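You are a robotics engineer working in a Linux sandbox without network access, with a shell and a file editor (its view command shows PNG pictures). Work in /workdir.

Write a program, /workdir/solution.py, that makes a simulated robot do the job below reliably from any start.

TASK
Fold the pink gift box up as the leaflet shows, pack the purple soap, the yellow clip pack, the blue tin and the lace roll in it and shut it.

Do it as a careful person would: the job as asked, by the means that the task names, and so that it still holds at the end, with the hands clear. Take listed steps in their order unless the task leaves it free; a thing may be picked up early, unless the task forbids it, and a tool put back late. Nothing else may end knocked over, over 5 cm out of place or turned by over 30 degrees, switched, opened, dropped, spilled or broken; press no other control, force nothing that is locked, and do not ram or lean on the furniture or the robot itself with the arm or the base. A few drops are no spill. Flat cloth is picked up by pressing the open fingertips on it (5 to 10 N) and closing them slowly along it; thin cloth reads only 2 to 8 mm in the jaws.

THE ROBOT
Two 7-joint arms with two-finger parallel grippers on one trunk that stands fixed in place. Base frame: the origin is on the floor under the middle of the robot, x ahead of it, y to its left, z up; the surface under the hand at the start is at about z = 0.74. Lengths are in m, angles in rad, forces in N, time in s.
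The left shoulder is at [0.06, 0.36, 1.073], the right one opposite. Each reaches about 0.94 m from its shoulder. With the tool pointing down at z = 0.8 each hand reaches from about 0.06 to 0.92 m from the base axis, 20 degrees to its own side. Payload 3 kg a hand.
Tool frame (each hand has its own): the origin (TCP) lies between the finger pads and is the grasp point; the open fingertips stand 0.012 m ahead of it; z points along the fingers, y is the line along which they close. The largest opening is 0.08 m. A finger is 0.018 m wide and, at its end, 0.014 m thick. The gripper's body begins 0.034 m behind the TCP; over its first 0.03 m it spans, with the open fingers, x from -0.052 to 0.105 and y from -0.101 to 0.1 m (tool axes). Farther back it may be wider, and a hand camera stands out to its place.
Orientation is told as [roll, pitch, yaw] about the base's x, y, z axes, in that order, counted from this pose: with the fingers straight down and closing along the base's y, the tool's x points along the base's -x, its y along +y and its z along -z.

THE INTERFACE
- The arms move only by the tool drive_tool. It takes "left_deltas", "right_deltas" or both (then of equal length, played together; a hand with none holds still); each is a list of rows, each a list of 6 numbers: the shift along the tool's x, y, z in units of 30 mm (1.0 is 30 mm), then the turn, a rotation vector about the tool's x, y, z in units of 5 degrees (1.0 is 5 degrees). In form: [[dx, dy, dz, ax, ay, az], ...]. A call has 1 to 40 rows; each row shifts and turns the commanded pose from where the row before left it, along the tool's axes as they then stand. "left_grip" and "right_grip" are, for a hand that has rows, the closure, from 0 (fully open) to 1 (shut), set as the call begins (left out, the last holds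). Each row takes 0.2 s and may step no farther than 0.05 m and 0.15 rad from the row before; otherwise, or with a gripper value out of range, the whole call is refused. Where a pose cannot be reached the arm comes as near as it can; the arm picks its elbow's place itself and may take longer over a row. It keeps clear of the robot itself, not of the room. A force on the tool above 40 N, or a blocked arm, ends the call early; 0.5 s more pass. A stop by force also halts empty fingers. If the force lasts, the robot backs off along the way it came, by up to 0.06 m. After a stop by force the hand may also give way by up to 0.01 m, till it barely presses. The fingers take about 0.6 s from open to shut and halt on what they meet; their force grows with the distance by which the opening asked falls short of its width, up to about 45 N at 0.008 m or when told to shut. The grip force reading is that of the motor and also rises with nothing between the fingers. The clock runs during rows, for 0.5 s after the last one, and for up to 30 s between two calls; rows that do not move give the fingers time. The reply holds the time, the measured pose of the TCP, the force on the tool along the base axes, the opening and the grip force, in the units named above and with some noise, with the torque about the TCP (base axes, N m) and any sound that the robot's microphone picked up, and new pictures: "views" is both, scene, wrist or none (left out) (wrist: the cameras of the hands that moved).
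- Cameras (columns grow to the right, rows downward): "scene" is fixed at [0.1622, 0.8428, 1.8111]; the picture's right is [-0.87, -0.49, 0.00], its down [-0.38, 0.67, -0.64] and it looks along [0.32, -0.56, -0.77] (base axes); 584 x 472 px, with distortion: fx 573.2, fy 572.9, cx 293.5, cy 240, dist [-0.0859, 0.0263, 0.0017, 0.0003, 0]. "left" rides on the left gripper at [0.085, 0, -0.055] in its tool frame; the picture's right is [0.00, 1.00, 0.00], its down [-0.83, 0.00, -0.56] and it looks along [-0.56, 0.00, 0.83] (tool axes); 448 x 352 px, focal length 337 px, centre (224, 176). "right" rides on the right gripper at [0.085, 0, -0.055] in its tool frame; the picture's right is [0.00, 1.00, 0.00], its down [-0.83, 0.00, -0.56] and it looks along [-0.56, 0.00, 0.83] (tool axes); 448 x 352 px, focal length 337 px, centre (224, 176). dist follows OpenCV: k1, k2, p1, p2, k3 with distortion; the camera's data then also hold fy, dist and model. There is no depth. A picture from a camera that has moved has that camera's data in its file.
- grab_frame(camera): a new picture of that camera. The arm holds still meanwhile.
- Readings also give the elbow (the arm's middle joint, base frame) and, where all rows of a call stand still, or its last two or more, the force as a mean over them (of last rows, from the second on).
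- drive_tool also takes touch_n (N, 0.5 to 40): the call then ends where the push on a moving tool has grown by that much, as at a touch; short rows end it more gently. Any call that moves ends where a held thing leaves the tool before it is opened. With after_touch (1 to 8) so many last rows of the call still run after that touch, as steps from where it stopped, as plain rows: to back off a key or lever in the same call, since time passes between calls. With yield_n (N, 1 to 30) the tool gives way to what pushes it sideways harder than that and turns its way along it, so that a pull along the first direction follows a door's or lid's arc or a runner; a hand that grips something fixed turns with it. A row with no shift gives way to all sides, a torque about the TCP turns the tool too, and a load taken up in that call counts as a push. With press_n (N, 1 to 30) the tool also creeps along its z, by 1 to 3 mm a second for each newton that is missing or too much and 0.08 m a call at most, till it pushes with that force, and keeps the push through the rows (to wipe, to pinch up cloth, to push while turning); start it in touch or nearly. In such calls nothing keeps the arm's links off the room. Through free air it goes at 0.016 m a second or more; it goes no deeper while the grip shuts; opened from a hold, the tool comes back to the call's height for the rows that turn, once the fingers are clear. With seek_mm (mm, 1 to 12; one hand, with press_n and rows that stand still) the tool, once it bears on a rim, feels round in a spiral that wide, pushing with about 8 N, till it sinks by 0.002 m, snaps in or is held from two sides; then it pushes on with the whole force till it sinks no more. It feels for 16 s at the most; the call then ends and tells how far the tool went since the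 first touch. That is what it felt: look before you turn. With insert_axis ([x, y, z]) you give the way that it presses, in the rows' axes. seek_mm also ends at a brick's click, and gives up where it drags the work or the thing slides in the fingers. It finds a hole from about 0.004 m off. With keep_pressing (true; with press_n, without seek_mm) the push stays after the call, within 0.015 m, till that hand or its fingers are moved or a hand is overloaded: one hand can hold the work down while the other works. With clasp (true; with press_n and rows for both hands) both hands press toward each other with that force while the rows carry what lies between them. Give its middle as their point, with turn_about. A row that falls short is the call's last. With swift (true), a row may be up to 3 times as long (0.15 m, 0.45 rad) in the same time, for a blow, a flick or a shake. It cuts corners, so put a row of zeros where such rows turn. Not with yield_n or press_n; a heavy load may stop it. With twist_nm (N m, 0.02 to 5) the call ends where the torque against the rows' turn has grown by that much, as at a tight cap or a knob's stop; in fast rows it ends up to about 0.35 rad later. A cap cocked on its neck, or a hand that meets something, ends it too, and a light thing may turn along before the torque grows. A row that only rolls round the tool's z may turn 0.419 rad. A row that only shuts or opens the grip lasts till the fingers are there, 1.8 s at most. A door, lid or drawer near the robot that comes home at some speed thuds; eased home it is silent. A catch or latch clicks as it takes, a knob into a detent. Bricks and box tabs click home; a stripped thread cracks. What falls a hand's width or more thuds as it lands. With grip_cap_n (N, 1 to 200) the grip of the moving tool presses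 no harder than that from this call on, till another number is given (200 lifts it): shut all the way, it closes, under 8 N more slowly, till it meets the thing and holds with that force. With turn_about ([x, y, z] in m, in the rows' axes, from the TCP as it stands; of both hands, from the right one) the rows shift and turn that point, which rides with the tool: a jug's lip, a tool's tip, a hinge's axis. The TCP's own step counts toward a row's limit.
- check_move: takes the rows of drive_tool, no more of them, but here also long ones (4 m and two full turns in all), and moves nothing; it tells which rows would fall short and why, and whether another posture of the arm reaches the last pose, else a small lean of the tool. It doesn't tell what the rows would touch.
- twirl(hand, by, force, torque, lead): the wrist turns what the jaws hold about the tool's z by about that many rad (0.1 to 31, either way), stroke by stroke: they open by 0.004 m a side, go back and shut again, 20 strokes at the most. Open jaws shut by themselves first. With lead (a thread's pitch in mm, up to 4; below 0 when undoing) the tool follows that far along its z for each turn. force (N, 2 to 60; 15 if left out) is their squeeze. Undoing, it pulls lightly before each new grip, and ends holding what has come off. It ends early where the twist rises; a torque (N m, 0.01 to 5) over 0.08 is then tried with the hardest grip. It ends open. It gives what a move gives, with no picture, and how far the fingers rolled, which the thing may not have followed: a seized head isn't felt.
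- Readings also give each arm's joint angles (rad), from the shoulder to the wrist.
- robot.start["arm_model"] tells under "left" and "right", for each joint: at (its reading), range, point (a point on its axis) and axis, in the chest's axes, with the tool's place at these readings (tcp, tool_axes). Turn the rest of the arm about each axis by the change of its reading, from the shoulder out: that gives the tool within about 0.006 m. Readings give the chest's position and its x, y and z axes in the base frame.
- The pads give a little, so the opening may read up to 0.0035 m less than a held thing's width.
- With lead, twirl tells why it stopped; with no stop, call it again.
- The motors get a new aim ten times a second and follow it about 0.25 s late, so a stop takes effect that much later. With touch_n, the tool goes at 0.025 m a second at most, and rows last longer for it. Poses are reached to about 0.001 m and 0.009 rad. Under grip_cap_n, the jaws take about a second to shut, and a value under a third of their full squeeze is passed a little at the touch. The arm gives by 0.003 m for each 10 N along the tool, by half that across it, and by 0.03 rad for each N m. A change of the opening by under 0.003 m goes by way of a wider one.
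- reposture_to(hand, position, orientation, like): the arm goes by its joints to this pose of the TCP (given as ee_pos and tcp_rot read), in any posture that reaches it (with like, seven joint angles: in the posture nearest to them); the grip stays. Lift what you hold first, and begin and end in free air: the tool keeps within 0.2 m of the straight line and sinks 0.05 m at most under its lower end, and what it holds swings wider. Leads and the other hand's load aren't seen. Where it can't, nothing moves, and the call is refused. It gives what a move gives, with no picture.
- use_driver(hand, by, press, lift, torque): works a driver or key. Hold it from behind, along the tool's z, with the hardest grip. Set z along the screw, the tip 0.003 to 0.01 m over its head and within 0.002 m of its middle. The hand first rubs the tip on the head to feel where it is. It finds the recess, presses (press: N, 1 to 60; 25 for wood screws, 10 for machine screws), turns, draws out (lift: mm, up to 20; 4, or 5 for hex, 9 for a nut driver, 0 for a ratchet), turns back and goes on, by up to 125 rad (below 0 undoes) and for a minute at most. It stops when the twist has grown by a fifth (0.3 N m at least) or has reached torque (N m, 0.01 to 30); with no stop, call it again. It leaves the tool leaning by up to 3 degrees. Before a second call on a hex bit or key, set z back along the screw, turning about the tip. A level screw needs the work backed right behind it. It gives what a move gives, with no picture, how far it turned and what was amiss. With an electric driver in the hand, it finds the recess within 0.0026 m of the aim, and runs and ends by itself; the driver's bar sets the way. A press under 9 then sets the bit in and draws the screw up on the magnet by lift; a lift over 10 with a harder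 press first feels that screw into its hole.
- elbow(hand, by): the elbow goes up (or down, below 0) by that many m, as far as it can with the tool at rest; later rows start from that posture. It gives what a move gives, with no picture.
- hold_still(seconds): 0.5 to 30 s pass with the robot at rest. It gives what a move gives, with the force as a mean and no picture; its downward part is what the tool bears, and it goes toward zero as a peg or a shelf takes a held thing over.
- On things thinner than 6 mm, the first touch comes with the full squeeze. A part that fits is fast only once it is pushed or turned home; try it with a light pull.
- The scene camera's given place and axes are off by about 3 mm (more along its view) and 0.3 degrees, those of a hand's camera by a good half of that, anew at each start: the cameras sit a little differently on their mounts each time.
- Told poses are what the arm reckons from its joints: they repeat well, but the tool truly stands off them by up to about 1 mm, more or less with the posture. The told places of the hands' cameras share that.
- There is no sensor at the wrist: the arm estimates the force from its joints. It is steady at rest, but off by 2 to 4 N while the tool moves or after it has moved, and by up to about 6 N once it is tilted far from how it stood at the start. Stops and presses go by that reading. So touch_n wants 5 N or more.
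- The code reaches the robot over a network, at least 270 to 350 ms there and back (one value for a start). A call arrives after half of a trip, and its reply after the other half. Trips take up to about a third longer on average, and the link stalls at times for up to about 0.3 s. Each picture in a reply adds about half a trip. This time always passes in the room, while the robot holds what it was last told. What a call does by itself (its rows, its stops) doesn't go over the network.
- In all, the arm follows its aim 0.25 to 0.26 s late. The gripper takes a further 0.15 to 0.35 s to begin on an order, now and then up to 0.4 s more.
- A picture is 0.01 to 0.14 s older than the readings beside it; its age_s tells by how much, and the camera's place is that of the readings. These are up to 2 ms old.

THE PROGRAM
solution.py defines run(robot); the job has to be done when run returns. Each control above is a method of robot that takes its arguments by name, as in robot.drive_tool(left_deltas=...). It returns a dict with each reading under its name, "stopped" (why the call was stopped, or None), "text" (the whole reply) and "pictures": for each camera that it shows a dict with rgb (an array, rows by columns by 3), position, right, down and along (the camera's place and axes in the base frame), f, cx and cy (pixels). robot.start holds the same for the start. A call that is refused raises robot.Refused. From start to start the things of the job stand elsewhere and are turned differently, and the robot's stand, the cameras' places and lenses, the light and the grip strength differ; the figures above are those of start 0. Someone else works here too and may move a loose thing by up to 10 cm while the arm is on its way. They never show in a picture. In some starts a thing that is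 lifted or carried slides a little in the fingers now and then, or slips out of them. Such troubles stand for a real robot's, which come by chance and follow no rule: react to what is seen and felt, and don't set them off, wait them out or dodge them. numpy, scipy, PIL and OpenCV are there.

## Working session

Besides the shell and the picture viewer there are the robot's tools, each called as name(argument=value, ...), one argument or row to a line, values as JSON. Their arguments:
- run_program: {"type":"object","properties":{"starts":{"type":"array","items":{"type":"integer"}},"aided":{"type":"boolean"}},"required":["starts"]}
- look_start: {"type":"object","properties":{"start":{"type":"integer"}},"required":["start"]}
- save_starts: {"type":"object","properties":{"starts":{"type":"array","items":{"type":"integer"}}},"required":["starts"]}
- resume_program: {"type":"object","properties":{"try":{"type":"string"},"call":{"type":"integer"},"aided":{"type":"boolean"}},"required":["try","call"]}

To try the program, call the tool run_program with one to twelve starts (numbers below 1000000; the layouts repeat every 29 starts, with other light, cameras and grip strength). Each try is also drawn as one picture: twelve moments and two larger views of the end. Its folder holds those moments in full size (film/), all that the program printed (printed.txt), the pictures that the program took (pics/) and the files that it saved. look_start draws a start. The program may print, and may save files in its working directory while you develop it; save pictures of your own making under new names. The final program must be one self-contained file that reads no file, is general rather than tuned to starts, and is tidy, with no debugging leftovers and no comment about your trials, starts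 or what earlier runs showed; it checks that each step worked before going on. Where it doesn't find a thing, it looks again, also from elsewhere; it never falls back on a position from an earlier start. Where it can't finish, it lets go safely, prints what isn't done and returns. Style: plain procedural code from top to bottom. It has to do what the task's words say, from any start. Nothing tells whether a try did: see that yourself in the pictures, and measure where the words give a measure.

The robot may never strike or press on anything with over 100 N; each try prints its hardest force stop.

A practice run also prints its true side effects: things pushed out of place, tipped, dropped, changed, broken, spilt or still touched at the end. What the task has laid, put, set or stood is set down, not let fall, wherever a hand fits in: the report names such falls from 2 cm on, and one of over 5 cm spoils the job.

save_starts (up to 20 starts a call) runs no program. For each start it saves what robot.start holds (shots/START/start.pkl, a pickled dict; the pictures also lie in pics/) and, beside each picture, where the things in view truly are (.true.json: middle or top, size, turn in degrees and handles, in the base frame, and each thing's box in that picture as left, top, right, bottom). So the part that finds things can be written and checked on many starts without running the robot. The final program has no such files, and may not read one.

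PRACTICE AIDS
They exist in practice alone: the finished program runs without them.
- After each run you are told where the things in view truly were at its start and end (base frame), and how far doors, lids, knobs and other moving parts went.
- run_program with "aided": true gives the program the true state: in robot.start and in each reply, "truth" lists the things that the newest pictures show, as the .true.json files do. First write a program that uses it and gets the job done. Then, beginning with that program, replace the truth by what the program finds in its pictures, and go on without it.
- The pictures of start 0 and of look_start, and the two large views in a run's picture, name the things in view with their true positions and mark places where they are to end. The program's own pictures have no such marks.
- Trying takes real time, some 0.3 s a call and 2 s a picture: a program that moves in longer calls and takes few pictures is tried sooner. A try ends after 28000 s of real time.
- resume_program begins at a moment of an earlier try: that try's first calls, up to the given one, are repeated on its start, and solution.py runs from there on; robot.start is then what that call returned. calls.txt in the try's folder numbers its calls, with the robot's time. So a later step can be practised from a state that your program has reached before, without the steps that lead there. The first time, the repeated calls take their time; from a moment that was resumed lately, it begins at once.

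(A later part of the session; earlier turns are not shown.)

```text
truly, parts that move: pink gift box front wall turns from 90 (shut) to 0 (open) degrees: -0 at the start, -0.2 to 90.8 on the way, 89.5 at the end; pink gift box wall top turns from 90 (shut) to 0 (open) degrees: -0 at the start, -0 to 97.9 on the way, 82.5 at the end; pink gift box inner wall turns from 90 (shut) to 0 (open) degrees: -0 at the start, -0 to 108.5 on the way, 96.5 at the end; pink gift box right front ear turns from 90 (shut) to 0 (open) degrees: -0 at the start, -3.1 to 152.4 on the way, 89.6 at the end; pink gift box left front ear turns from 90 (shut) to 0 (open) degrees: -0 at the start, -1.6 to 151.1 on the way, 89.6 at the end; pink gift box right side turns from 90 (shut) to 0 (open) degrees: 0 at the start, 0 to 136 on the way, 89.7 at the end; pink gift box left side turns from 90 (shut) to 0 (open) degrees: 0 at the start, 0 to 135.1 on the way, 90.8 at the end; pink gift box back wall turns from 90 (shut) to 0 (open) degrees: -0 at the start, -0.8 to 90.5 on the way, 89.5 at the end
purple soap: stopped in row 8 (right hand): the held thing left the tool; the commanded pose is now the measured one
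The box is folded, packed and shut.

start 34: the program ran to its end; ended at 1118 s after 376 calls; force stops 0; side effects: none; picture: runs/084_start34/film.png
truly, at the start (base frame, m): pink gift box middle [0.618, 0.111, 0.741], turned -26.0 degrees; purple soap middle [0.67, -0.258, 0.757], turned 108.0 degrees; pink gift box inside top [0.619, 0.112, 0.743], turned -26.0 degrees; yellow clip pack middle [0.644, -0.178, 0.756], turned 108.0 degrees; blue tin middle [0.731, -0.15, 0.757], turned 108.0 degrees; lace roll middle [0.756, -0.23, 0.757], turned 108.0 degrees; board of goods middle [0.698, -0.205, 0.744], turned 108.0 degrees; pink gift box left back ear middle [0.553, 0.243, 0.741], turned to 0.0 degrees (shut 90.0, open 0.0); pink gift box left side middle [0.513, 0.161, 0.741], turned to 0.0 degrees (shut 90.0, open 0.0); pink gift box left lid wing middle [0.601, 0.319, 0.741], turned to 0.0 degrees (shut 90.0, open 0.0); pink gift box left front ear middle [0.473, 0.078, 0.741], turned to -0.0 degrees (shut 90.0, open 0.0); pink gift box back wall middle [0.657, 0.193, 0.741], turned to -0.0 degrees (shut 90.0, open 0.0); pink gift box lid middle [0.695, 0.271, 0.741], turned to -0.0 degrees (shut 90.0, open 0.0); pink gift box front wall middle [0.578, 0.029, 0.741], turned to -0.0 degrees (shut 90.0, open 0.0); pink gift box wall top middle [0.566, 0.003, 0.741], turned to -0.0 degrees (shut 90.0, open 0.0); pink gift box inner wall middle [0.554, -0.021, 0.741], turned to -0.0 degrees (shut 90.0, open 0.0)
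truly, at the end (base frame, m): pink gift box middle [0.485, 0.082, 0.741], turned -71.0 degrees; pink gift box left lid wing middle [0.458, 0.165, 0.771], turned to 87.8 degrees (shut 90.0, open 0.0); pink gift box right lid wing middle [0.515, 0.0, 0.771], turned to 87.8 degrees (shut 90.0, open 0.0); pink gift box left side middle [0.454, 0.168, 0.766], turned to 89.3 degrees (shut 90.0, open 0.0); pink gift box right side middle [0.515, -0.005, 0.766], turned to 89.8 degrees (shut 90.0, open 0.0); pink gift box left back ear middle [0.523, 0.163, 0.766], turned to 89.7 degrees (shut 90.0, open 0.0); pink gift box right front ear middle [0.445, 0.002, 0.766], turned to 89.6 degrees (shut 90.0, open 0.0); pink gift box wall top middle [0.425, 0.061, 0.791], turned to 80.6 degrees (shut 90.0, open 0.0); pink gift box lid middle [0.489, 0.083, 0.789], turned to 90.9 degrees (shut 90.0, open 0.0); pink gift box lid flap middle [0.435, 0.064, 0.768], turned to 100.1 degrees (shut 90.0, open 0.0); pink gift box inner wall middle [0.428, 0.062, 0.767], turned to 98.4 degrees (shut 90.0, open 0.0); pink gift box back wall middle [0.547, 0.103, 0.766], turned to 90.1 degrees (shut 90.0, open 0.0); pink gift box front wall middle [0.421, 0.06, 0.766], turned to 89.5 degrees (shut 90.0, open 0.0); board of goods middle [0.698, -0.205, 0.744], turned 108.0 degrees
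truly, parts that move: pink gift box left back ear turns from 90 (shut) to 0 (open) degrees: 0 at the start, 0 to 149.6 on the way, 89.7 at the end; pink gift box left side turns from 90 (shut) to 0 (open) degrees: 0 at the start, 0 to 133.2 on the way, 89.3 at the end; pink gift box left lid wing turns from 90 (shut) to 0 (open) degrees: 0 at the start, 0 to 94.1 on the way, 87.8 at the end; pink gift box left front ear turns from 90 (shut) to 0 (open) degrees: -0 at the start, -0.6 to 151.2 on the way, 89.6 at the end; pink gift box back wall turns from 90 (shut) to 0 (open) degrees: -0 at the start, -0.6 to 90.5 on the way, 90.1 at the end; pink gift box lid turns from 90 (shut) to 0 (open) degrees: -0 at the start, -0 to 90.9 on the way, 90.9 at the end; pink gift box front wall turns from 90 (shut) to 0 (open) degrees: -0 at the start, -0.1 to 90.6 on the way, 89.5 at the end; pink gift box wall top turns from 90 (shut) to 0 (open) degrees: -0 at the start, -0 to 98.3 on the way, 80.6 at the end
purple soap: stopped in row 10 (right hand): the held thing left the tool; the commanded pose is now the measured one
The box is folded, packed and shut.

start 36: the program ran to its end; ended at 1156 s after 385 calls; force stops 0; side effects: none; picture: runs/084_start36/film.png
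truly, at the start (base frame, m): pink gift box middle [0.58, 0.207, 0.741], turned 1.0 degrees; purple soap middle [0.559, -0.118, 0.757], turned 61.0 degrees; pink gift box inside top [0.58, 0.209, 0.743], turned 1.0 degrees; yellow clip pack middle [0.6, -0.045, 0.756], turned 61.0 degrees; blue tin middle [0.68, -0.089, 0.757], turned 61.0 degrees; lace roll middle [0.639, -0.163, 0.757], turned 61.0 degrees; pink gift box back wall middle [0.579, 0.299, 0.741], turned to -0.0 degrees (shut 90.0, open 0.0); pink gift box right back ear middle [0.695, 0.3, 0.741], turned to 0.0 degrees (shut 90.0, open 0.0); pink gift box right side middle [0.697, 0.209, 0.741], turned to 0.0 degrees (shut 90.0, open 0.0); pink gift box lid middle [0.578, 0.385, 0.741], turned to -0.0 degrees (shut 90.0, open 0.0); board of goods middle [0.617, -0.103, 0.744], turned 61.0 degrees; pink gift box left back ear middle [0.463, 0.296, 0.741], turned to 0.0 degrees (shut 90.0, open 0.0); pink gift box right lid wing middle [0.683, 0.389, 0.741], turned to 0.0 degrees (shut 90.0, open 0.0); pink gift box left side middle [0.464, 0.206, 0.741], turned to 0.0 degrees (shut 90.0, open 0.0); pink gift box front wall middle [0.582, 0.116, 0.741], turned to -0.0 degrees (shut 90.0, open 0.0); pink gift box left lid wing middle [0.473, 0.386, 0.741], turned to 0.0 degrees (shut 90.0, open 0.0)
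truly, at the end (base frame, m): pink gift box middle [0.472, 0.108, 0.741], turned -72.0 degrees; pink gift box left lid wing middle [0.448, 0.192, 0.771], turned to 87.8 degrees (shut 90.0, open 0.0); pink gift box right lid wing middle [0.502, 0.025, 0.771], turned to 87.8 degrees (shut 90.0, open 0.0); pink gift box left side middle [0.444, 0.195, 0.766], turned to 89.5 degrees (shut 90.0, open 0.0); pink gift box right side middle [0.501, 0.021, 0.766], turned to 89.6 degrees (shut 90.0, open 0.0); pink gift box left back ear middle [0.512, 0.189, 0.766], turned to 89.7 degrees (shut 90.0, open 0.0); pink gift box right front ear middle [0.431, 0.029, 0.766], turned to 89.6 degrees (shut 90.0, open 0.0); pink gift box wall top middle [0.412, 0.088, 0.791], turned to 82.7 degrees (shut 90.0, open 0.0); pink gift box lid middle [0.477, 0.11, 0.789], turned to 92.1 degrees (shut 90.0, open 0.0); pink gift box lid flap middle [0.423, 0.092, 0.768], turned to 101.2 degrees (shut 90.0, open 0.0); pink gift box inner wall middle [0.415, 0.089, 0.767], turned to 96.4 degrees (shut 90.0, open 0.0); pink gift box back wall middle [0.536, 0.129, 0.766], turned to 89.3 degrees (shut 90.0, open 0.0); pink gift box front wall middle [0.409, 0.087, 0.766], turned to 89.5 degrees (shut 90.0, open 0.0); board of goods middle [0.617, -0.103, 0.744], turned 61.0 degrees
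truly, parts that move: pink gift box back wall turns from 90 (shut) to 0 (open) degrees: -0 at the start, -0.6 to 90.5 on the way, 89.3 at the end; pink gift box right back ear turns from 90 (shut) to 0 (open) degrees: 0 at the start, -2.1 to 150.2 on the way, 89.5 at the end; pink gift box right side turns from 90 (shut) to 0 (open) degrees: 0 at the start, 0 to 135.4 on the way, 89.6 at the end; pink gift box lid turns from 90 (shut) to 0 (open) degrees: -0 at the start, -0 to 92.1 on the way, 92.1 at the end; pink gift box left back ear turns from 90 (shut) to 0 (open) degrees: 0 at the start, -1.5 to 151.6 on the way, 89.7 at the end; pink gift box right lid wing turns from 90 (shut) to 0 (open) degrees: 0 at the start, -0.1 to 94 on the way, 87.8 at the end; pink gift box left side turns from 90 (shut) to 0 (open) degrees: 0 at the start, 0 to 135 on the way, 89.5 at the end; pink gift box front wall turns from 90 (shut) to 0 (open) degrees: -0 at the start, -0.1 to 90.5 on the way, 89.5 at the end
The box is folded, packed and shut.

start 37: the program ran to its end; ended at 1238 s after 419 calls; force stops 0; side effects: none; picture: runs/084_start37/film.png
truly, at the start (base frame, m): pink gift box middle [0.422, 0.19, 0.741], turned -63.0 degrees; purple soap middle [0.489, -0.158, 0.757], turned 125.0 degrees; pink gift box inside top [0.424, 0.191, 0.743], turned -63.0 degrees; yellow clip pack middle [0.441, -0.089, 0.756], turned 125.0 degrees; blue tin middle [0.516, -0.037, 0.757], turned 125.0 degrees; lace roll middle [0.564, -0.106, 0.757], turned 125.0 degrees; pink gift box left lid wing middle [0.535, 0.366, 0.741], turned to 0.0 degrees (shut 90.0, open 0.0); pink gift box lid middle [0.58, 0.271, 0.741], turned to -0.0 degrees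 (shut 90.0, open 0.0); pink gift box lid flap middle [0.653, 0.308, 0.741], turned to 0.0 degrees (shut 90.0, open 0.0); pink gift box left back ear middle [0.45, 0.335, 0.741], turned to 0.0 degrees (shut 90.0, open 0.0); pink gift box back wall middle [0.503, 0.232, 0.741], turned to -0.0 degrees (shut 90.0, open 0.0); pink gift box right lid wing middle [0.63, 0.178, 0.741], turned to 0.0 degrees (shut 90.0, open 0.0); pink gift box left side middle [0.369, 0.294, 0.741], turned to 0.0 degrees (shut 90.0, open 0.0); board of goods middle [0.5, -0.099, 0.744], turned 125.0 degrees; pink gift box right back ear middle [0.556, 0.128, 0.741], turned to 0.0 degrees (shut 90.0, open 0.0); pink gift box right side middle [0.475, 0.087, 0.741], turned to 0.0 degrees (shut 90.0, open 0.0)
truly, at the end (base frame, m): pink gift box middle [0.484, 0.148, 0.741], turned -66.0 degrees; pink gift box inside top [0.486, 0.149, 0.743], turned -66.0 degrees; pink gift box left lid wing middle [0.451, 0.23, 0.77], turned to 87.9 degrees (shut 90.0, open 0.0); pink gift box left back ear middle [0.516, 0.233, 0.766], turned to 89.5 degrees (shut 90.0, open 0.0); pink gift box left side middle [0.447, 0.232, 0.766], turned to 90.2 degrees (shut 90.0, open 0.0); pink gift box right lid wing middle [0.524, 0.07, 0.77], turned to 87.8 degrees (shut 90.0, open 0.0); pink gift box right front ear middle [0.452, 0.065, 0.766], turned to 89.6 degrees (shut 90.0, open 0.0); pink gift box right side middle [0.522, 0.065, 0.766], turned to 89.5 degrees (shut 90.0, open 0.0); pink gift box wall top middle [0.426, 0.122, 0.791], turned to 82.5 degrees (shut 90.0, open 0.0); board of goods middle [0.5, -0.099, 0.744], turned 125.0 degrees; pink gift box lid middle [0.49, 0.151, 0.788], turned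 to 93.1 degrees (shut 90.0, open 0.0); pink gift box inner wall middle [0.43, 0.124, 0.767], turned to 96.6 degrees (shut 90.0, open 0.0); pink gift box back wall middle [0.545, 0.176, 0.766], turned to 88.9 degrees (shut 90.0, open 0.0); pink gift box front wall middle [0.423, 0.121, 0.766], turned to 89.5 degrees (shut 90.0, open 0.0); pink gift box lid flap middle [0.437, 0.127, 0.766], turned to 98.4 degrees (shut 90.0, open 0.0); box leaflet middle [0.88, 0.144, 0.873], turned -91.0 degrees
truly, parts that move: pink gift box left lid wing turns from 90 (shut) to 0 (open) degrees: 0 at the start, 0 to 127.3 on the way, 87.9 at the end; pink gift box lid turns from 90 (shut) to 0 (open) degrees: -0 at the start, -0.1 to 93.1 on the way, 93.1 at the end; pink gift box lid flap turns from 90 (shut) to 0 (open) degrees: 0 at the start, 0 to 172 on the way, 98.4 at the end; pink gift box left back ear turns from 90 (shut) to 0 (open) degrees: 0 at the start, -1.3 to 149.5 on the way, 89.5 at the end; pink gift box back wall turns from 90 (shut) to 0 (open) degrees: -0 at the start, -0.5 to 90.5 on the way, 88.9 at the end; pink gift box right lid wing turns from 90 (shut) to 0 (open) degrees: 0 at the start, -0.1 to 98.1 on the way, 87.8 at the end; pink gift box left side turns from 90 (shut) to 0 (open) degrees: 0 at the start, 0 to 134.9 on the way, 90.2 at the end; pink gift box right back ear turns from 90 (shut) to 0 (open) degrees: 0 at the start, -3.6 to 151.3 on the way, 89.6 at the end
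The box is folded, packed and shut.

start 38: the program ran to its end; ended at 816 s after 289 calls; force stops 3, the hardest at 40 N; side effects: none; picture: runs/084_start38/film.png
truly, at the start (base frame, m): pink gift box middle [0.546, 0.177, 0.741], turned 119.0 degrees; purple soap middle [0.493, -0.081, 0.757], turned -30.0 degrees; pink gift box inside top [0.545, 0.176, 0.743], turned 119.0 degrees; yellow clip pack middle [0.565, -0.123, 0.756], turned -30.0 degrees; blue tin middle [0.52, -0.202, 0.757], turned -30.0 degrees; lace roll middle [0.447, -0.16, 0.757], turned -30.0 degrees; pink gift box back wall middle [0.467, 0.133, 0.741], turned to -0.0 degrees (shut 90.0, open 0.0); pink gift box left back ear middle [0.523, 0.032, 0.741], turned to 0.0 degrees (shut 90.0, open 0.0); pink gift box left side middle [0.603, 0.076, 0.741], turned to -0.0 degrees (shut 90.0, open 0.0); pink gift box lid middle [0.391, 0.091, 0.741], turned to -0.0 degrees (shut 90.0, open 0.0); pink gift box front wall middle [0.626, 0.221, 0.741], turned to -0.0 degrees (shut 90.0, open 0.0); pink gift box right back ear middle [0.411, 0.234, 0.741], turned to 0.0 degrees (shut 90.0, open 0.0); pink gift box right side middle [0.49, 0.278, 0.741], turned to 0.0 degrees (shut 90.0, open 0.0); board of goods middle [0.507, -0.139, 0.744], turned -30.0 degrees; pink gift box left lid wing middle [0.44, -0.003, 0.741], turned to 0.0 degrees (shut 90.0, open 0.0); pink gift box wall top middle [0.65, 0.235, 0.741], turned to -0.0 degrees (shut 90.0, open 0.0)
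truly, at the end (base frame, m): pink gift box middle [0.436, -0.029, 0.758], turned -43.0 degrees; purple soap middle [0.495, -0.084, 0.757], turned -33.0 degrees; pink gift box inside top [0.437, -0.027, 0.759], turned -43.0 degrees; yellow clip pack middle [0.565, -0.124, 0.756], turned -30.0 degrees; blue tin middle [0.519, -0.202, 0.757], turned -30.0 degrees; lace roll middle [0.447, -0.16, 0.757], turned -30.0 degrees; pink gift box lid flap middle [0.494, 0.074, 0.912], turned to 83.8 degrees (shut 90.0, open 0.0); pink gift box left lid wing middle [0.425, 0.128, 0.834], turned to 46.7 degrees (shut 90.0, open 0.0); pink gift box lid middle [0.506, 0.069, 0.846], turned to 40.0 degrees (shut 90.0, open 0.0); pink gift box right side middle [0.498, -0.087, 0.798], turned to 91.5 degrees (shut 90.0, open 0.0); pink gift box wall top middle [0.386, -0.069, 0.806], turned to 82.2 degrees (shut 90.0, open 0.0); pink gift box right lid wing middle [0.568, -0.006, 0.87], turned to 47.6 degrees (shut 90.0, open 0.0); pink gift box front wall middle [0.387, -0.074, 0.782], turned to 89.5 degrees (shut 90.0, open 0.0); pink gift box inner wall middle [0.392, -0.069, 0.783], turned to 96.9 degrees (shut 90.0, open 0.0); pink gift box left back ear middle [0.43, 0.064, 0.771], turned to 89.1 degrees (shut 90.0, open 0.0); board of goods middle [0.507, -0.14, 0.744], turned -30.0 degrees
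truly, parts that move: pink gift box back wall turns from 90 (shut) to 0 (open) degrees: -0 at the start, -0.5 to 37.2 on the way, 37.2 at the end; pink gift box left back ear turns from 90 (shut) to 0 (open) degrees: 0 at the start, -2.9 to 152.1 on the way, 89.1 at the end; pink gift box left side turns from 90 (shut) to 0 (open) degrees: -0 at the start, -0 to 135.9 on the way, 88.8 at the end; pink gift box lid turns from 90 (shut) to 0 (open) degrees: -0 at the start, -0.5 to 77 on the way, 40 at the end; pink gift box front wall turns from 90 (shut) to 0 (open) degrees: -0 at the start, -0 to 90.5 on the way, 89.5 at the end; pink gift box right back ear turns from 90 (shut) to 0 (open) degrees: 0 at the start, -2.3 to 149.9 on the way, 88.5 at the end; pink gift box right side turns from 90 (shut) to 0 (open) degrees: 0 at the start, -0.1 to 135.5 on the way, 91.5 at the end; pink gift box left lid wing turns from 90 (shut) to 0 (open) degrees: 0 at the start, 0 to 99.3 on the way, 46.7 at the end
back wall: stopped in row 4 (right hand): the force on the tool passed its limit at 40 N (the readings are from after the stop); the commanded pose is now the measured one
back wall: an arm fell short
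on the way to a look: stopped in row 2 (left hand): the arm was blocked (arm near the other arm); the commanded pose is now the measured one
on the way to a look: stopped in row 1 (left hand): the arm was blocked (arm near the other arm); the commanded pose is now the measured one
back wall: an arm fell short
on the way to a look: an arm fell short
Stopped: the box could not be made out. Not done: folding the box, packing the goods, shutting the lid.

start 41: the program ran to its end; ended at 1167 s after 391 calls; force stops 0; side effects: none; picture: runs/084_start41/film.png
truly, at the start (base frame, m): pink gift box middle [0.436, 0.155, 0.741], turned -88.0 degrees; purple soap middle [0.55, -0.137, 0.757], turned 55.0 degrees; pink gift box inside top [0.438, 0.156, 0.743], turned -88.0 degrees; yellow clip pack middle [0.599, -0.068, 0.756], turned 55.0 degrees; blue tin middle [0.673, -0.121, 0.757], turned 55.0 degrees; lace roll middle [0.624, -0.19, 0.757], turned 55.0 degrees; pink gift box left lid wing middle [0.613, 0.267, 0.741], turned to 0.0 degrees (shut 90.0, open 0.0); pink gift box left back ear middle [0.523, 0.274, 0.741], turned to 0.0 degrees (shut 90.0, open 0.0); pink gift box lid middle [0.614, 0.161, 0.741], turned to -0.0 degrees (shut 90.0, open 0.0); board of goods middle [0.61, -0.128, 0.744], turned 55.0 degrees; pink gift box back wall middle [0.528, 0.159, 0.741], turned to -0.0 degrees (shut 90.0, open 0.0); pink gift box left side middle [0.433, 0.272, 0.741], turned to 0.0 degrees (shut 90.0, open 0.0); pink gift box lid flap middle [0.695, 0.164, 0.741], turned to 0.0 degrees (shut 90.0, open 0.0); box leaflet middle [0.877, 0.189, 0.873], turned -87.0 degrees; pink gift box right lid wing middle [0.62, 0.056,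 0.741], turned to 0.0 degrees (shut 90.0, open 0.0); pink gift box right side middle [0.44, 0.039, 0.741], turned to 0.0 degrees (shut 90.0, open 0.0)
truly, at the end (base frame, m): pink gift box middle [0.453, 0.094, 0.741], turned -71.0 degrees; pink gift box left lid wing middle [0.428, 0.178, 0.771], turned to 87.9 degrees (shut 90.0, open 0.0); pink gift box right lid wing middle [0.485, 0.013, 0.771], turned to 87.8 degrees (shut 90.0, open 0.0); pink gift box left side middle [0.424, 0.181, 0.766], turned to 90.4 degrees (shut 90.0, open 0.0); pink gift box right side middle [0.483, 0.008, 0.766], turned to 89.4 degrees (shut 90.0, open 0.0); pink gift box left back ear middle [0.492, 0.175, 0.766], turned to 90.0 degrees (shut 90.0, open 0.0); pink gift box right front ear middle [0.414, 0.015, 0.766], turned to 89.6 degrees (shut 90.0, open 0.0); pink gift box wall top middle [0.393, 0.074, 0.791], turned to 81.1 degrees (shut 90.0, open 0.0); pink gift box lid middle [0.458, 0.096, 0.789], turned to 92.0 degrees (shut 90.0, open 0.0); pink gift box inner wall middle [0.397, 0.075, 0.767], turned to 98.0 degrees (shut 90.0, open 0.0); pink gift box lid flap middle [0.404, 0.077, 0.767], turned to 99.5 degrees (shut 90.0, open 0.0); pink gift box back wall middle [0.517, 0.116, 0.766], turned to 89.5 degrees (shut 90.0, open 0.0); pink gift box front wall middle [0.39, 0.073, 0.766], turned to 89.5 degrees (shut 90.0, open 0.0); board of goods middle [0.61, -0.128, 0.744], turned 55.0 degrees; box leaflet middle [0.877, 0.189, 0.873], turned -87.0 degrees
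truly, parts that move: pink gift box left lid wing turns from 90 (shut) to 0 (open) degrees: 0 at the start, 0 to 97.6 on the way, 87.9 at the end; pink gift box left back ear turns from 90 (shut) to 0 (open) degrees: 0 at the start, -2.6 to 152.2 on the way, 90 at the end; pink gift box lid turns from 90 (shut) to 0 (open) degrees: -0 at the start, -0 to 92 on the way, 92 at the end; pink gift box back wall turns from 90 (shut) to 0 (open) degrees: -0 at the start, -0.7 to 90.5 on the way, 89.5 at the end; pink gift box left side turns from 90 (shut) to 0 (open) degrees: 0 at the start, 0 to 135.7 on the way, 90.4 at the end; pink gift box lid flap turns from 90 (shut) to 0 (open) degrees: 0 at the start, 0 to 172 on the way, 99.5 at the end; pink gift box right lid wing turns from 90 (shut) to 0 (open) degrees: 0 at the start, 0 to 95.6 on the way, 87.8 at the end; pink gift box right side turns from 90 (shut) to 0 (open) degrees: 0 at the start, 0 to 135.6 on the way, 89.4 at the end
The box is folded, packed and shut.

start 43: the program ran to its end; ended at 1179 s after 396 calls; force stops 0; side effects: none; picture: runs/084_start43/film.png
truly, at the start (base frame, m): pink gift box middle [0.483, 0.289, 0.741], turned 13.0 degrees; purple soap middle [0.627, -0.072, 0.757], turned 70.0 degrees; pink gift box inside top [0.483, 0.291, 0.743], turned 13.0 degrees; yellow clip pack middle [0.656, 0.007, 0.756], turned 70.0 degrees; blue tin middle [0.741, -0.025, 0.757], turned 70.0 degrees; lace roll middle [0.712, -0.103, 0.757], turned 70.0 degrees; board of goods middle [0.682, -0.047, 0.744], turned 70.0 degrees; pink gift box back wall middle [0.463, 0.378, 0.741], turned to -0.0 degrees (shut 90.0, open 0.0); pink gift box left side middle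 [0.37, 0.264, 0.741], turned to 0.0 degrees (shut 90.0, open 0.0); pink gift box left back ear middle [0.35, 0.352, 0.741], turned to 0.0 degrees (shut 90.0, open 0.0); pink gift box front wall middle [0.503, 0.2, 0.741], turned to -0.0 degrees (shut 90.0, open 0.0); pink gift box right side middle [0.596, 0.314, 0.741], turned to 0.0 degrees (shut 90.0, open 0.0); pink gift box wall top middle [0.509, 0.173, 0.741], turned to -0.0 degrees (shut 90.0, open 0.0); pink gift box right back ear middle [0.576, 0.403, 0.741], turned to 0.0 degrees (shut 90.0, open 0.0); pink gift box lid middle [0.444, 0.462, 0.741], turned to -0.0 degrees (shut 90.0, open 0.0); pink gift box left front ear middle [0.39, 0.173, 0.741], turned to -0.0 degrees (shut 90.0, open 0.0)
truly, at the end (base frame, m): pink gift box left back ear middle [0.529, 0.206, 0.766], turned to 89.7 degrees (shut 90.0, open 0.0); pink gift box right front ear middle [0.481, 0.033, 0.766], turned to 89.6 degrees (shut 90.0, open 0.0); pink gift box left lid wing middle [0.465, 0.197, 0.77], turned to 87.8 degrees (shut 90.0, open 0.0); pink gift box left side middle [0.461, 0.199, 0.766], turned to 89.4 degrees (shut 90.0, open 0.0); pink gift box right lid wing middle [0.551, 0.044, 0.77], turned to 87.8 degrees (shut 90.0, open 0.0); pink gift box right side middle [0.551, 0.039, 0.766], turned to 89.5 degrees (shut 90.0, open 0.0); pink gift box wall top middle [0.45, 0.087, 0.791], turned to 80.5 degrees (shut 90.0, open 0.0); pink gift box lid middle [0.51, 0.121, 0.788], turned to 92.7 degrees (shut 90.0, open 0.0); pink gift box inner wall middle [0.454, 0.089, 0.768], turned to 98.6 degrees (shut 90.0, open 0.0); pink gift box back wall middle [0.564, 0.151, 0.766], turned to 89.4 degrees (shut 90.0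, open 0.0); pink gift box front wall middle [0.447, 0.086, 0.766], turned to 89.5 degrees (shut 90.0, open 0.0); pink gift box lid flap middle [0.46, 0.093, 0.766], turned to 97.9 degrees (shut 90.0, open 0.0); board of goods middle [0.682, -0.047, 0.744], turned 70.0 degrees; box leaflet middle [0.918, 0.233, 0.873], turned -90.0 degrees
truly, parts that move: pink gift box back wall turns from 90 (shut) to 0 (open) degrees: -0 at the start, -0.6 to 90.5 on the way, 89.4 at the end; pink gift box left side turns from 90 (shut) to 0 (open) degrees: 0 at the start, 0 to 132.6 on the way, 89.4 at the end; pink gift box left back ear turns from 90 (shut) to 0 (open) degrees: 0 at the start, 0 to 149 on the way, 89.7 at the end; pink gift box front wall turns from 90 (shut) to 0 (open) degrees: -0 at the start, -0.3 to 90.5 on the way, 89.5 at the end; pink gift box right side turns from 90 (shut) to 0 (open) degrees: 0 at the start, 0 to 135.8 on the way, 89.5 at the end; pink gift box wall top turns from 90 (shut) to 0 (open) degrees: -0 at the start, -0 to 98.3 on the way, 80.5 at the end; pink gift box right back ear turns from 90 (shut) to 0 (open) degrees: 0 at the start, -2.7 to 152.6 on the way, 90 at the end; pink gift box lid turns from 90 (shut) to 0 (open) degrees: -0 at the start, -0.1 to 92.7 on the way, 92.7 at the end
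The box is folded, packed and shut.

start 44: the program ran to its end; ended at 1214 s after 408 calls; force stops 0; side effects: none; picture: runs/084_start44/film.png
truly, at the start (base frame, m): pink gift box middle [0.602, 0.225, 0.741], turned -49.0 degrees; purple soap middle [0.64, 0.004, 0.757], turned -61.0 degrees; pink gift box inside top [0.603, 0.226, 0.743], turned -49.0 degrees; yellow clip pack middle [0.681, -0.07, 0.756], turned -61.0 degrees; blue tin middle [0.601, -0.114, 0.757], turned -61.0 degrees; lace roll middle [0.561, -0.04, 0.757], turned -61.0 degrees; pink gift box left front ear middle [0.456, 0.252, 0.741], turned to -0.0 degrees (shut 90.0, open 0.0); pink gift box left side middle [0.526, 0.312, 0.741], turned to 0.0 degrees (shut 90.0, open 0.0); pink gift box front wall middle [0.533, 0.165, 0.741], turned to -0.0 degrees (shut 90.0, open 0.0); pink gift box wall top middle [0.512, 0.146, 0.741], turned to -0.0 degrees (shut 90.0, open 0.0); pink gift box inner wall middle [0.491, 0.129, 0.741], turned to -0.0 degrees (shut 90.0, open 0.0); pink gift box left back ear middle [0.594, 0.372, 0.741], turned to 0.0 degrees (shut 90.0, open 0.0); pink gift box back wall middle [0.671, 0.284, 0.741], turned to -0.0 degrees (shut 90.0, open 0.0); board of goods middle [0.623, -0.054, 0.744], turned -61.0 degrees; pink gift box right front ear middle [0.608, 0.076, 0.741], turned to -0.0 degrees (shut 90.0, open 0.0); pink gift box right side middle [0.678, 0.137, 0.741], turned to 0.0 degrees (shut 90.0, open 0.0)
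truly, at the end (base frame, m): pink gift box middle [0.512, 0.109, 0.741], turned -57.0 degrees; pink gift box left back ear middle [0.53, 0.197, 0.766], turned to 89.5 degrees (shut 90.0, open 0.0); pink gift box left lid wing middle [0.468, 0.185, 0.77], turned to 87.9 degrees (shut 90.0, open 0.0); pink gift box left side middle [0.462, 0.185, 0.766], turned to 90.4 degrees (shut 90.0, open 0.0); pink gift box wall top middle [0.459, 0.074, 0.791], turned to 82.4 degrees (shut 90.0, open 0.0); pink gift box right lid wing middle [0.564, 0.038, 0.77], turned to 87.8 degrees (shut 90.0, open 0.0); pink gift box right side middle [0.563, 0.033, 0.766], turned to 89.6 degrees (shut 90.0, open 0.0); pink gift box lid middle [0.518, 0.113, 0.788], turned to 94.3 degrees (shut 90.0, open 0.0); pink gift box back wall middle [0.569, 0.146, 0.766], turned to 88.1 degrees (shut 90.0, open 0.0); pink gift box front wall middle [0.457, 0.072, 0.766], turned to 89.5 degrees (shut 90.0, open 0.0); pink gift box inner wall middle [0.463, 0.076, 0.767], turned to 96.7 degrees (shut 90.0, open 0.0); pink gift box lid flap middle [0.47, 0.081, 0.765], turned to 97.4 degrees (shut 90.0, open 0.0); board of goods middle [0.623, -0.054, 0.744], turned -61.0 degrees
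truly, parts that move: pink gift box left front ear turns from 90 (shut) to 0 (open) degrees: -0 at the start, -1.3 to 151.3 on the way, 89.6 at the end; pink gift box left side turns from 90 (shut) to 0 (open) degrees: 0 at the start, -0.1 to 134.9 on the way, 90.4 at the end; pink gift box front wall turns from 90 (shut) to 0 (open) degrees: -0 at the start, -0.2 to 90.5 on the way, 89.5 at the end; pink gift box wall top turns from 90 (shut) to 0 (open) degrees: -0 at the start, -0 to 97.8 on the way, 82.4 at the end; pink gift box inner wall turns from 90 (shut) to 0 (open) degrees: -0 at the start, -0 to 105.7 on the way, 96.7 at the end; pink gift box left back ear turns from 90 (shut) to 0 (open) degrees: 0 at the start, -1.2 to 152.1 on the way, 89.5 at the end; pink gift box back wall turns from 90 (shut) to 0 (open) degrees: -0 at the start, -0.6 to 90.5 on the way, 88.1 at the end; pink gift box right front ear turns from 90 (shut) to 0 (open) degrees: -0 at the start, -2.2 to 151.1 on the way, 89.6 at the end
The box is folded, packed and shut.

start 45: the program ran to its end; ended at 1107 s after 362 calls; force stops 0; side effects: none; picture: runs/084_start45/film.png
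truly, at the start (base frame, m): pink gift box middle [0.454, 0.184, 0.741], turned 162.0 degrees; purple soap middle [0.608, -0.16, 0.757], turned -87.0 degrees; pink gift box inside top [0.453, 0.182, 0.743], turned 162.0 degrees; yellow clip pack middle [0.613, -0.244, 0.756], turned -87.0 degrees; blue tin middle [0.522, -0.249, 0.757], turned -87.0 degrees; lace roll middle [0.517, -0.165, 0.757], turned -87.0 degrees; pink gift box left front ear middle [0.593, 0.236, 0.741], turned to -0.0 degrees (shut 90.0, open 0.0); pink gift box left side middle [0.565, 0.148, 0.741], turned to 0.0 degrees (shut 90.0, open 0.0); box leaflet middle [0.905, 0.138, 0.873], turned -94.0 degrees; board of goods middle [0.568, -0.204, 0.744], turned -87.0 degrees; pink gift box left back ear middle [0.536, 0.062, 0.741], turned to 0.0 degrees (shut 90.0, open 0.0); pink gift box front wall middle [0.482, 0.271, 0.741], turned to -0.0 degrees (shut 90.0, open 0.0); pink gift box wall top middle [0.491, 0.297, 0.741], turned to -0.0 degrees (shut 90.0, open 0.0); pink gift box inner wall middle [0.499, 0.323, 0.741], turned to -0.0 degrees (shut 90.0, open 0.0); pink gift box back wall middle [0.426, 0.097, 0.741], turned to -0.0 degrees (shut 90.0, open 0.0); pink gift box left lid wing middle [0.499, -0.02, 0.741], turned to 0.0 degrees (shut 90.0, open 0.0)
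truly, at the end (base frame, m): pink gift box middle [0.482, 0.087, 0.741], turned -70.0 degrees; pink gift box left lid wing middle [0.454, 0.171, 0.77], turned to 87.8 degrees (shut 90.0, open 0.0); pink gift box left side middle [0.45, 0.173, 0.766], turned to 89.6 degrees (shut 90.0, open 0.0); pink gift box right lid wing middle [0.515, 0.006, 0.77], turned to 87.9 degrees (shut 90.0, open 0.0); pink gift box right side middle [0.514, 0.001, 0.766], turned to 89.9 degrees (shut 90.0, open 0.0); pink gift box left back ear middle [0.519, 0.169, 0.766], turned to 89.7 degrees (shut 90.0, open 0.0); pink gift box right front ear middle [0.444, 0.007, 0.766], turned to 89.6 degrees (shut 90.0, open 0.0); pink gift box wall top middle [0.422, 0.066, 0.791], turned to 82.8 degrees (shut 90.0, open 0.0); pink gift box lid middle [0.487, 0.089, 0.788], turned to 91.9 degrees (shut 90.0, open 0.0); pink gift box inner wall middle [0.426, 0.067, 0.767], turned to 96.3 degrees (shut 90.0, open 0.0); pink gift box back wall middle [0.545, 0.11, 0.766], turned to 90.2 degrees (shut 90.0, open 0.0); pink gift box lid flap middle [0.433, 0.069, 0.767], turned to 100.7 degrees (shut 90.0, open 0.0); pink gift box front wall middle [0.419, 0.064, 0.766], turned to 89.5 degrees (shut 90.0, open 0.0); board of goods middle [0.568, -0.204, 0.744], turned -87.0 degrees
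truly, parts that move: pink gift box left front ear turns from 90 (shut) to 0 (open) degrees: -0 at the start, -2.9 to 151.8 on the way, 89.6 at the end; pink gift box left side turns from 90 (shut) to 0 (open) degrees: 0 at the start, 0 to 135.9 on the way, 89.6 at the end; pink gift box left back ear turns from 90 (shut) to 0 (open) degrees: 0 at the start, -2.9 to 149.4 on the way, 89.7 at the end; pink gift box front wall turns from 90 (shut) to 0 (open) degrees: -0 at the start, -0.2 to 90.6 on the way, 89.5 at the end; pink gift box wall top turns from 90 (shut) to 0 (open) degrees: -0 at the start, -0 to 98.4 on the way, 82.8 at the end; pink gift box inner wall turns from 90 (shut) to 0 (open) degrees: -0 at the start, -0 to 107.4 on the way, 96.3 at the end; pink gift box back wall turns from 90 (shut) to 0 (open) degrees: -0 at the start, -1.4 to 90.5 on the way, 90.2 at the end; pink gift box left lid wing turns from 90 (shut) to 0 (open) degrees: 0 at the start, 0 to 93.8 on the way, 87.8 at the end
The box is folded, packed and shut.

start 55: the program ran to its end; ended at 1034 s after 335 calls; force stops 0; side effects: none; picture: runs/084_start55/film.png
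truly, at the start (base frame, m): pink gift box middle [0.519, 0.229, 0.741], turned -6.0 degrees; purple soap middle [0.554, -0.127, 0.757], turned -121.0 degrees; pink gift box inside top [0.519, 0.231, 0.743], turned -6.0 degrees; yellow clip pack middle [0.512, -0.199, 0.756], turned -121.0 degrees; blue tin middle [0.433, -0.153, 0.757], turned -121.0 degrees; lace roll middle [0.476, -0.08, 0.757], turned -121.0 degrees; pink gift box right side middle [0.635, 0.217, 0.741], turned to 0.0 degrees (shut 90.0, open 0.0); pink gift box right back ear middle [0.644, 0.308, 0.741], turned to 0.0 degrees (shut 90.0, open 0.0); box leaflet middle [0.872, 0.188, 0.873], turned -89.0 degrees; pink gift box right front ear middle [0.625, 0.125, 0.741], turned to -0.0 degrees (shut 90.0, open 0.0); pink gift box back wall middle [0.528, 0.32, 0.741], turned to -0.0 degrees (shut 90.0, open 0.0); pink gift box right lid wing middle [0.642, 0.398, 0.741], turned to 0.0 degrees (shut 90.0, open 0.0); pink gift box front wall middle [0.51, 0.138, 0.741], turned to -0.0 degrees (shut 90.0, open 0.0); pink gift box lid middle [0.537, 0.406, 0.741], turned to -0.0 degrees (shut 90.0, open 0.0); pink gift box wall top middle [0.507, 0.111, 0.741], turned to -0.0 degrees (shut 90.0, open 0.0); board of goods middle [0.496, -0.141, 0.744], turned -121.0 degrees
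truly, at the end (base frame, m): pink gift box middle [0.464, 0.156, 0.741], turned -49.0 degrees; purple soap middle [0.554, -0.127, 0.757], turned -120.0 degrees; pink gift box inside top [0.465, 0.157, 0.743], turned -49.0 degrees; yellow clip pack middle [0.504, -0.17, 0.756], turned -121.0 degrees; blue tin middle [0.433, -0.153, 0.757], turned -121.0 degrees; lace roll middle [0.476, -0.08, 0.757], turned -121.0 degrees; board of goods middle [0.496, -0.141, 0.744], turned -121.0 degrees; pink gift box left lid wing middle [0.51, 0.326, 0.824], turned to 53.2 degrees (shut 90.0, open 0.0); pink gift box right side middle [0.524, 0.087, 0.766], turned to 89.3 degrees (shut 90.0, open 0.0); pink gift box wall top middle [0.416, 0.114, 0.791], turned to 81.8 degrees (shut 90.0, open 0.0); pink gift box front wall middle [0.414, 0.112, 0.766], turned to 89.5 degrees (shut 90.0, open 0.0); pink gift box inner wall middle [0.419, 0.117, 0.767], turned to 97.3 degrees (shut 90.0, open 0.0); pink gift box lid flap middle [0.603, 0.276, 0.862], turned to 102.8 degrees (shut 90.0, open 0.0); pink gift box right back ear middle [0.555, 0.149, 0.766], turned to 88.5 degrees (shut 90.0, open 0.0); pink gift box lid middle [0.58, 0.256, 0.81], turned to 3.6 degrees (shut 90.0, open 0.0); pink gift box right lid wing middle [0.639, 0.177, 0.823], turned to 51.0 degrees (shut 90.0, open 0.0)
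truly, parts that move: pink gift box right side turns from 90 (shut) to 0 (open) degrees: 0 at the start, 0 to 134.9 on the way, 89.3 at the end; pink gift box right back ear turns from 90 (shut) to 0 (open) degrees: 0 at the start, -1.3 to 149.6 on the way, 88.5 at the end; pink gift box right front ear turns from 90 (shut) to 0 (open) degrees: -0 at the start, -1.3 to 151.7 on the way, 89.6 at the end; pink gift box back wall turns from 90 (shut) to 0 (open) degrees: -0 at the start, -0.6 to 0.3 on the way, -0 at the end; pink gift box right lid wing turns from 90 (shut) to 0 (open) degrees: 0 at the start, 0 to 95.3 on the way, 51 at the end; pink gift box front wall turns from 90 (shut) to 0 (open) degrees: -0 at the start, -0 to 90.5 on the way, 89.5 at the end; pink gift box lid turns from 90 (shut) to 0 (open) degrees: -0 at the start, -0 to 15 on the way, 3.6 at the end; pink gift box wall top turns from 90 (shut) to 0 (open) degrees: -0 at the start, -0 to 98 on the way, 81.8 at the end
yellow clip pack: a finger came down on something
yellow clip pack: a finger came down on something
yellow clip pack: a finger came down on something
yellow clip pack: a finger came down on something
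yellow clip pack: a finger came down on something
yellow clip pack: a finger came down on something
yellow clip pack: a finger came down on something
yellow clip pack: a finger came down on something
yellow clip pack: a finger came down on something
yellow clip pack: a finger came down on something
Stopped: the yellow clip pack could not be packed. Not done: packing the goods, shutting the lid.
```

```bash
cd /workdir; sed -n '/^back wall/,$p' runs/084_start38/log.txt | cut -c1-260 | head -60
```

```text
back wall (call 221, real 597)
222 CHECK 1.0s 13 every row is in reach
225 t=628 l[-99.3 218.2  79.5] F[1 0 1] o60 r[ 91.4 -66.9  79.9] F[0 0 0] o40
226 t=631 l[-99.  187.8  24.1] F[ 1 -1  0] o60 r[ 91.2 -31.4  30.1] F[-2  1  2] o40 STOP stopped in row 4 (right hand): the force on the tool passed its limit at 40 N (the readings are from after the stop); the commanded pose is now the measured one
!! back wall: stopped in row 4 (right hand): the force on the tool passed its limit at 40 N (the readings are from after the stop); the commanded pose is now the measured one
227 t=634 l[-99.3 209.2 189.8] F[ 2 -1  1] o60 r[ 91.4 -57.3 189.5] F[ 0  0 -1] o40
228 t=639 l[-137.4  186.3  220.2] F[2 0 1] o80 r[121.9 -34.5 220.1] F[-2  0 -1] o80
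  look v29 c228 t=639 at[567,80,-50] mm=0.004 err[0.3,-0.2,0.4] BW=0
229 CHECK 1.3s 13 every row is in reach
232 t=647 l[-99.6 218.5  79.7] F[1 0 3] o60 r[ 91.2 -65.8  80.3] F[-1  0  0] o40
233 t=649 l[-99.8 187.6  21.5] F[1 1 0] o60 r[ 91.2 -30.2  29.4] F[-1  0  3] o40
234 t=652 l[-87.2 186.6  22. ] F[ 3 -4  4] o3/37 r[ 90.9 -29.3  29.3] F[-2  6  0] o3/37
235 t=658 l[-88.2  54.1 121.9] F[-4  5  2] o3/36 left hand out of reach, approached as far as the arm can: row 30 (row 30: the arm would meet the other arm; short by 0.007 m and 0.052 rad)
!! back wall: an arm fell short
236 t=662 l[-87.3  52.3 121.4] F[-3  2 -1] o27 r[ 92.8 -31.9  29.6] F[ 1  1 -2] o27
237 t=663 l[-87.3  46.3 125.8] F[-3  2  0] o27 r[ 91.7 -38.5  40.1] F[-1  3 -1] o27 left hand out of reach, approached as far as the arm can: row 1 (row 1: the arm would meet the other arm; short by 0.008 m and 0.0 rad)
238 t=664 l[-88.  41. 129.] F[-3  2 -1] o27 r[ 91.2 -47.   52.9] F[ 1  2 -1] o27 left hand out of reach, approached as far as the arm can: row 1 (row 1: the arm would meet the other arm; short by 0.008 m and 0.0 rad)
239 t=665 l[-87.3  40.6 128.9] F[-2  0  0] o27 r[ 90.7 -47.2  52.4] F[1 1 1] o27 STOP stopped in row 1 (left hand): the arm was blocked (hand on something outside); the commanded pose is now the measured one
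240 t=666 l[-87.6  41.  128.9] F[-2  1 -1] o27 r[ 91.3 -47.   52.6] F[1 2 0] o27 STOP stopped in row 1 (left hand): the arm was blocked (arm near the other arm); the commanded pose is now the measured one left hand out of reach, approached as far as the arm ca
241 t=667 l[-87.6  40.9 128.9] F[-2  1 -1] o27 r[ 91.2 -47.   52.6] F[1 2 0] o27 STOP stopped in row 1 (left hand): the arm was blocked (arm near the other arm); the commanded pose is now the measured one left hand out of reach, approached as far as the arm ca
242 t=668 l[-87.5  40.5 130.7] F[-1  2  0] o67 r[ 90.1 -47.1  59.2] F[-1  0  1] o80 STOP stopped in row 2 (left hand): the arm was blocked (arm near the other arm); the commanded pose is now the measured one left hand out of reach, approached as far as the arm
!! on the way to a look: stopped in row 2 (left hand): the arm was blocked (arm near the other arm); the commanded pose is now the measured one
243 t=670 l[-87.7  13.6 147.3] F[-2  1  0] o80 r[ 90.5 -65.8  84. ] F[ 0 -1  0] o80 STOP stopped in row 4 (left hand): the arm was blocked (arm near the other arm); the commanded pose is now the measured one
244 t=671 l[-88.9   9.7 150.3] F[0 1 0] o80 r[ 91.7 -74.6  95.2] F[-1  1  1] o80 left hand out of reach, approached as far as the arm can: row 1 (row 1: the arm would meet the other arm; short by 0.008 m and 0.0 rad)
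245 t=672 l[-88.7   9.2 150.1] F[1 2 1] o80 r[ 91.2 -74.4  95.4] F[0 1 1] o80 STOP stopped in row 1 (left hand): the arm was blocked (arm near the other arm); the commanded pose is now the measured one
246 t=673 l[-88.8   9.9 150. ] F[1 3 1] o80 r[ 91.2 -82.8 106.6] F[-1  0  1] o80 left hand out of reach, approached as far as the arm can: row 1 (row 1: the arm would meet the other arm; short by 0.015 m and 0.0 rad)
247 t=674 l[-88.8   9.7 150.1] F[1 2 0] o80 r[ 91.4 -82.5 106.9] F[-1  0  1] o80 STOP stopped in row 1 (left hand): the arm was blocked (arm near the other arm); the commanded pose is now the measured one left hand out of reach, approached as far as the arm ca
REFUSED reposture_to it found no way there; nothing moved
REFUSED reposture_to it found no way there; nothing moved
248 t=675 l[-88.9   9.8 150.1] F[1 2 1] o80 r[ 91.4 -82.5 106.9] F[-1  0  1] o80 STOP stopped in row 1 (left hand): the arm was blocked (arm near the other arm); the commanded pose is now the measured one left hand out of reach, approached as far as the arm ca
!! on the way to a look: stopped in row 1 (left hand): the arm was blocked (arm near the other arm); the commanded pose is now the measured one
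249 t=677 l[-88.4   8.2 151.1] F[0 2 2] o80 r[ 91.9 -91.  119. ] F[ 0  1 -1] o80 left hand out of reach, approached as far as the arm can: row 1 (row 1: the arm would meet the other arm; short by 0.013 m and 0.0 rad)
250 t=679 l[-88.3  -9.2 162.9] F[-3  6  5] o80 r[  92.6 -109.1  141.3] F[ 2 -2 -5] o80 left hand out of reach, approached as far as the arm can: row 2 (row 2: the arm would meet the other arm; short by 0.009 m and 0.0 rad)
251 t=681 l[-91.  -42.  185.5] F[-1  3  2] o80 r[  94.6 -135.6  177.2] F[-2  1  0] o80 STOP stopped in row 4 (left hand): the force on the tool passed its limit at 40 N (the readings are from after the stop) (hand on the other arm); the commanded pose is now t
252 UNWIND left [129.  39. -84. 146. -34.  30. -60.] [ 82.   6. -36. 142. -70.  56. -38.] None t=684
253 t=685 r[  95.1 -162.7  212.3] F[ 0  2 -1] o80
255 UNWIND right [-63.   7.  84. 153. -36.  -9.  14.] [-68.   8.  95. 155. -10.  -9.  -8.] None t=692
256 t=694 l[-90.9 -42.2 189.9] F[-2  3 -1] o80 r[  93.6 -161.4  213.6] F[-1  0  0] o80
  look v31 c256 t=694 at[546,52,-44] mm=0.000 err[0.5,0.7,0.4] BW=29/32
257 CHECK 3.6s 13 left hand would fall short: row 10 (row 10: the arm would meet the other arm; short by 0.004 m and 0.035 rad; another posture of the arm reaches the last pose)
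258 CHECK 0.9s 13 every row is in reach
  carry [506. 120. -50.]
260 UNWIND right [-68.   7.  94. 155. -10. -10.  -8.] [111.  -8. -81. 155.   5.  -9. -20.] None t=708
261 t=717 l[-93.7   0.3  89.7] F[1 0 0] o40 r[ 143.3 -288.9  260.1] F[-2  1  1] o80
262 t=719 l[-91.8   0.5  28. ] F[-1  0  2] o40
263 t=721 l[-91.9   0.4  28. ] F[0 0 1] o3/37
264 t=726 l[-166.8   31.8   28.1] F[-3  1  2] o3/38
265 t=728 l[-91.7  -0.4  28.1] F[-3  1  2] o30
266 t=730 l[-92.8   0.   79.5] F[-1  3  0] o30
267 t=735 l[-129.8  181.4  220.2] F[-2  1  0] o80 r[130.6 -37.4 219.3] F[-1  1  0] o80
268 UNWIND left [ 94. -20. -90. 133. -27.  50. -68.] [ 14.  -0. -11. 135.  -0.  45. -87.] None t=739
270 t=742 l[-129.4  181.2  220.2] F[-1  1  1] o80 r[130.3 -36.9 220.3] F[0 1 0] o80
  look v33 c270 t=742 at[505,119,-50] mm=0.000 err[0.2,0.4,-0.0] BW=32
271 CHECK 0.7s 13 left hand would fall short: row 10 (row 10: the arm would meet the other arm; short by 0.01 m and 0.07 rad; another posture of the arm reaches the last pose)
274 t=750 l[-99.6 217.3  79.7] F[0 0 1] o60 r[ 91.3 -66.2  80.2] F[-1  1  2] o40 q5=125
275 t=752 l[-99.1 186.7  22.3] F[2 0 2] o60 r[ 90.8 -30.   28. ] F[0 0 0] o40 q5=127
276 t=754 l[-87.8 186.7  22.1] F[0 0 2] o0/29 r[ 92.2 -29.8  28. ] F[1 0 0] o3 q5=127/37
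277 t=761 l[-90.1  55.8 122.3] F[-7  5  4] o0/28 left hand out of reach, approached as far as the arm can: row 29 (row 29: the arm would meet the other arm; short by 0.003 m and 0.017 rad)
!! back wall: an arm fell short
278 t=763 l[-89.5  55.6 122. ] F[-6  4  2] o24 r[ 93.7 -30.2  27.5] F[3 0 0] o27 q5=127
```

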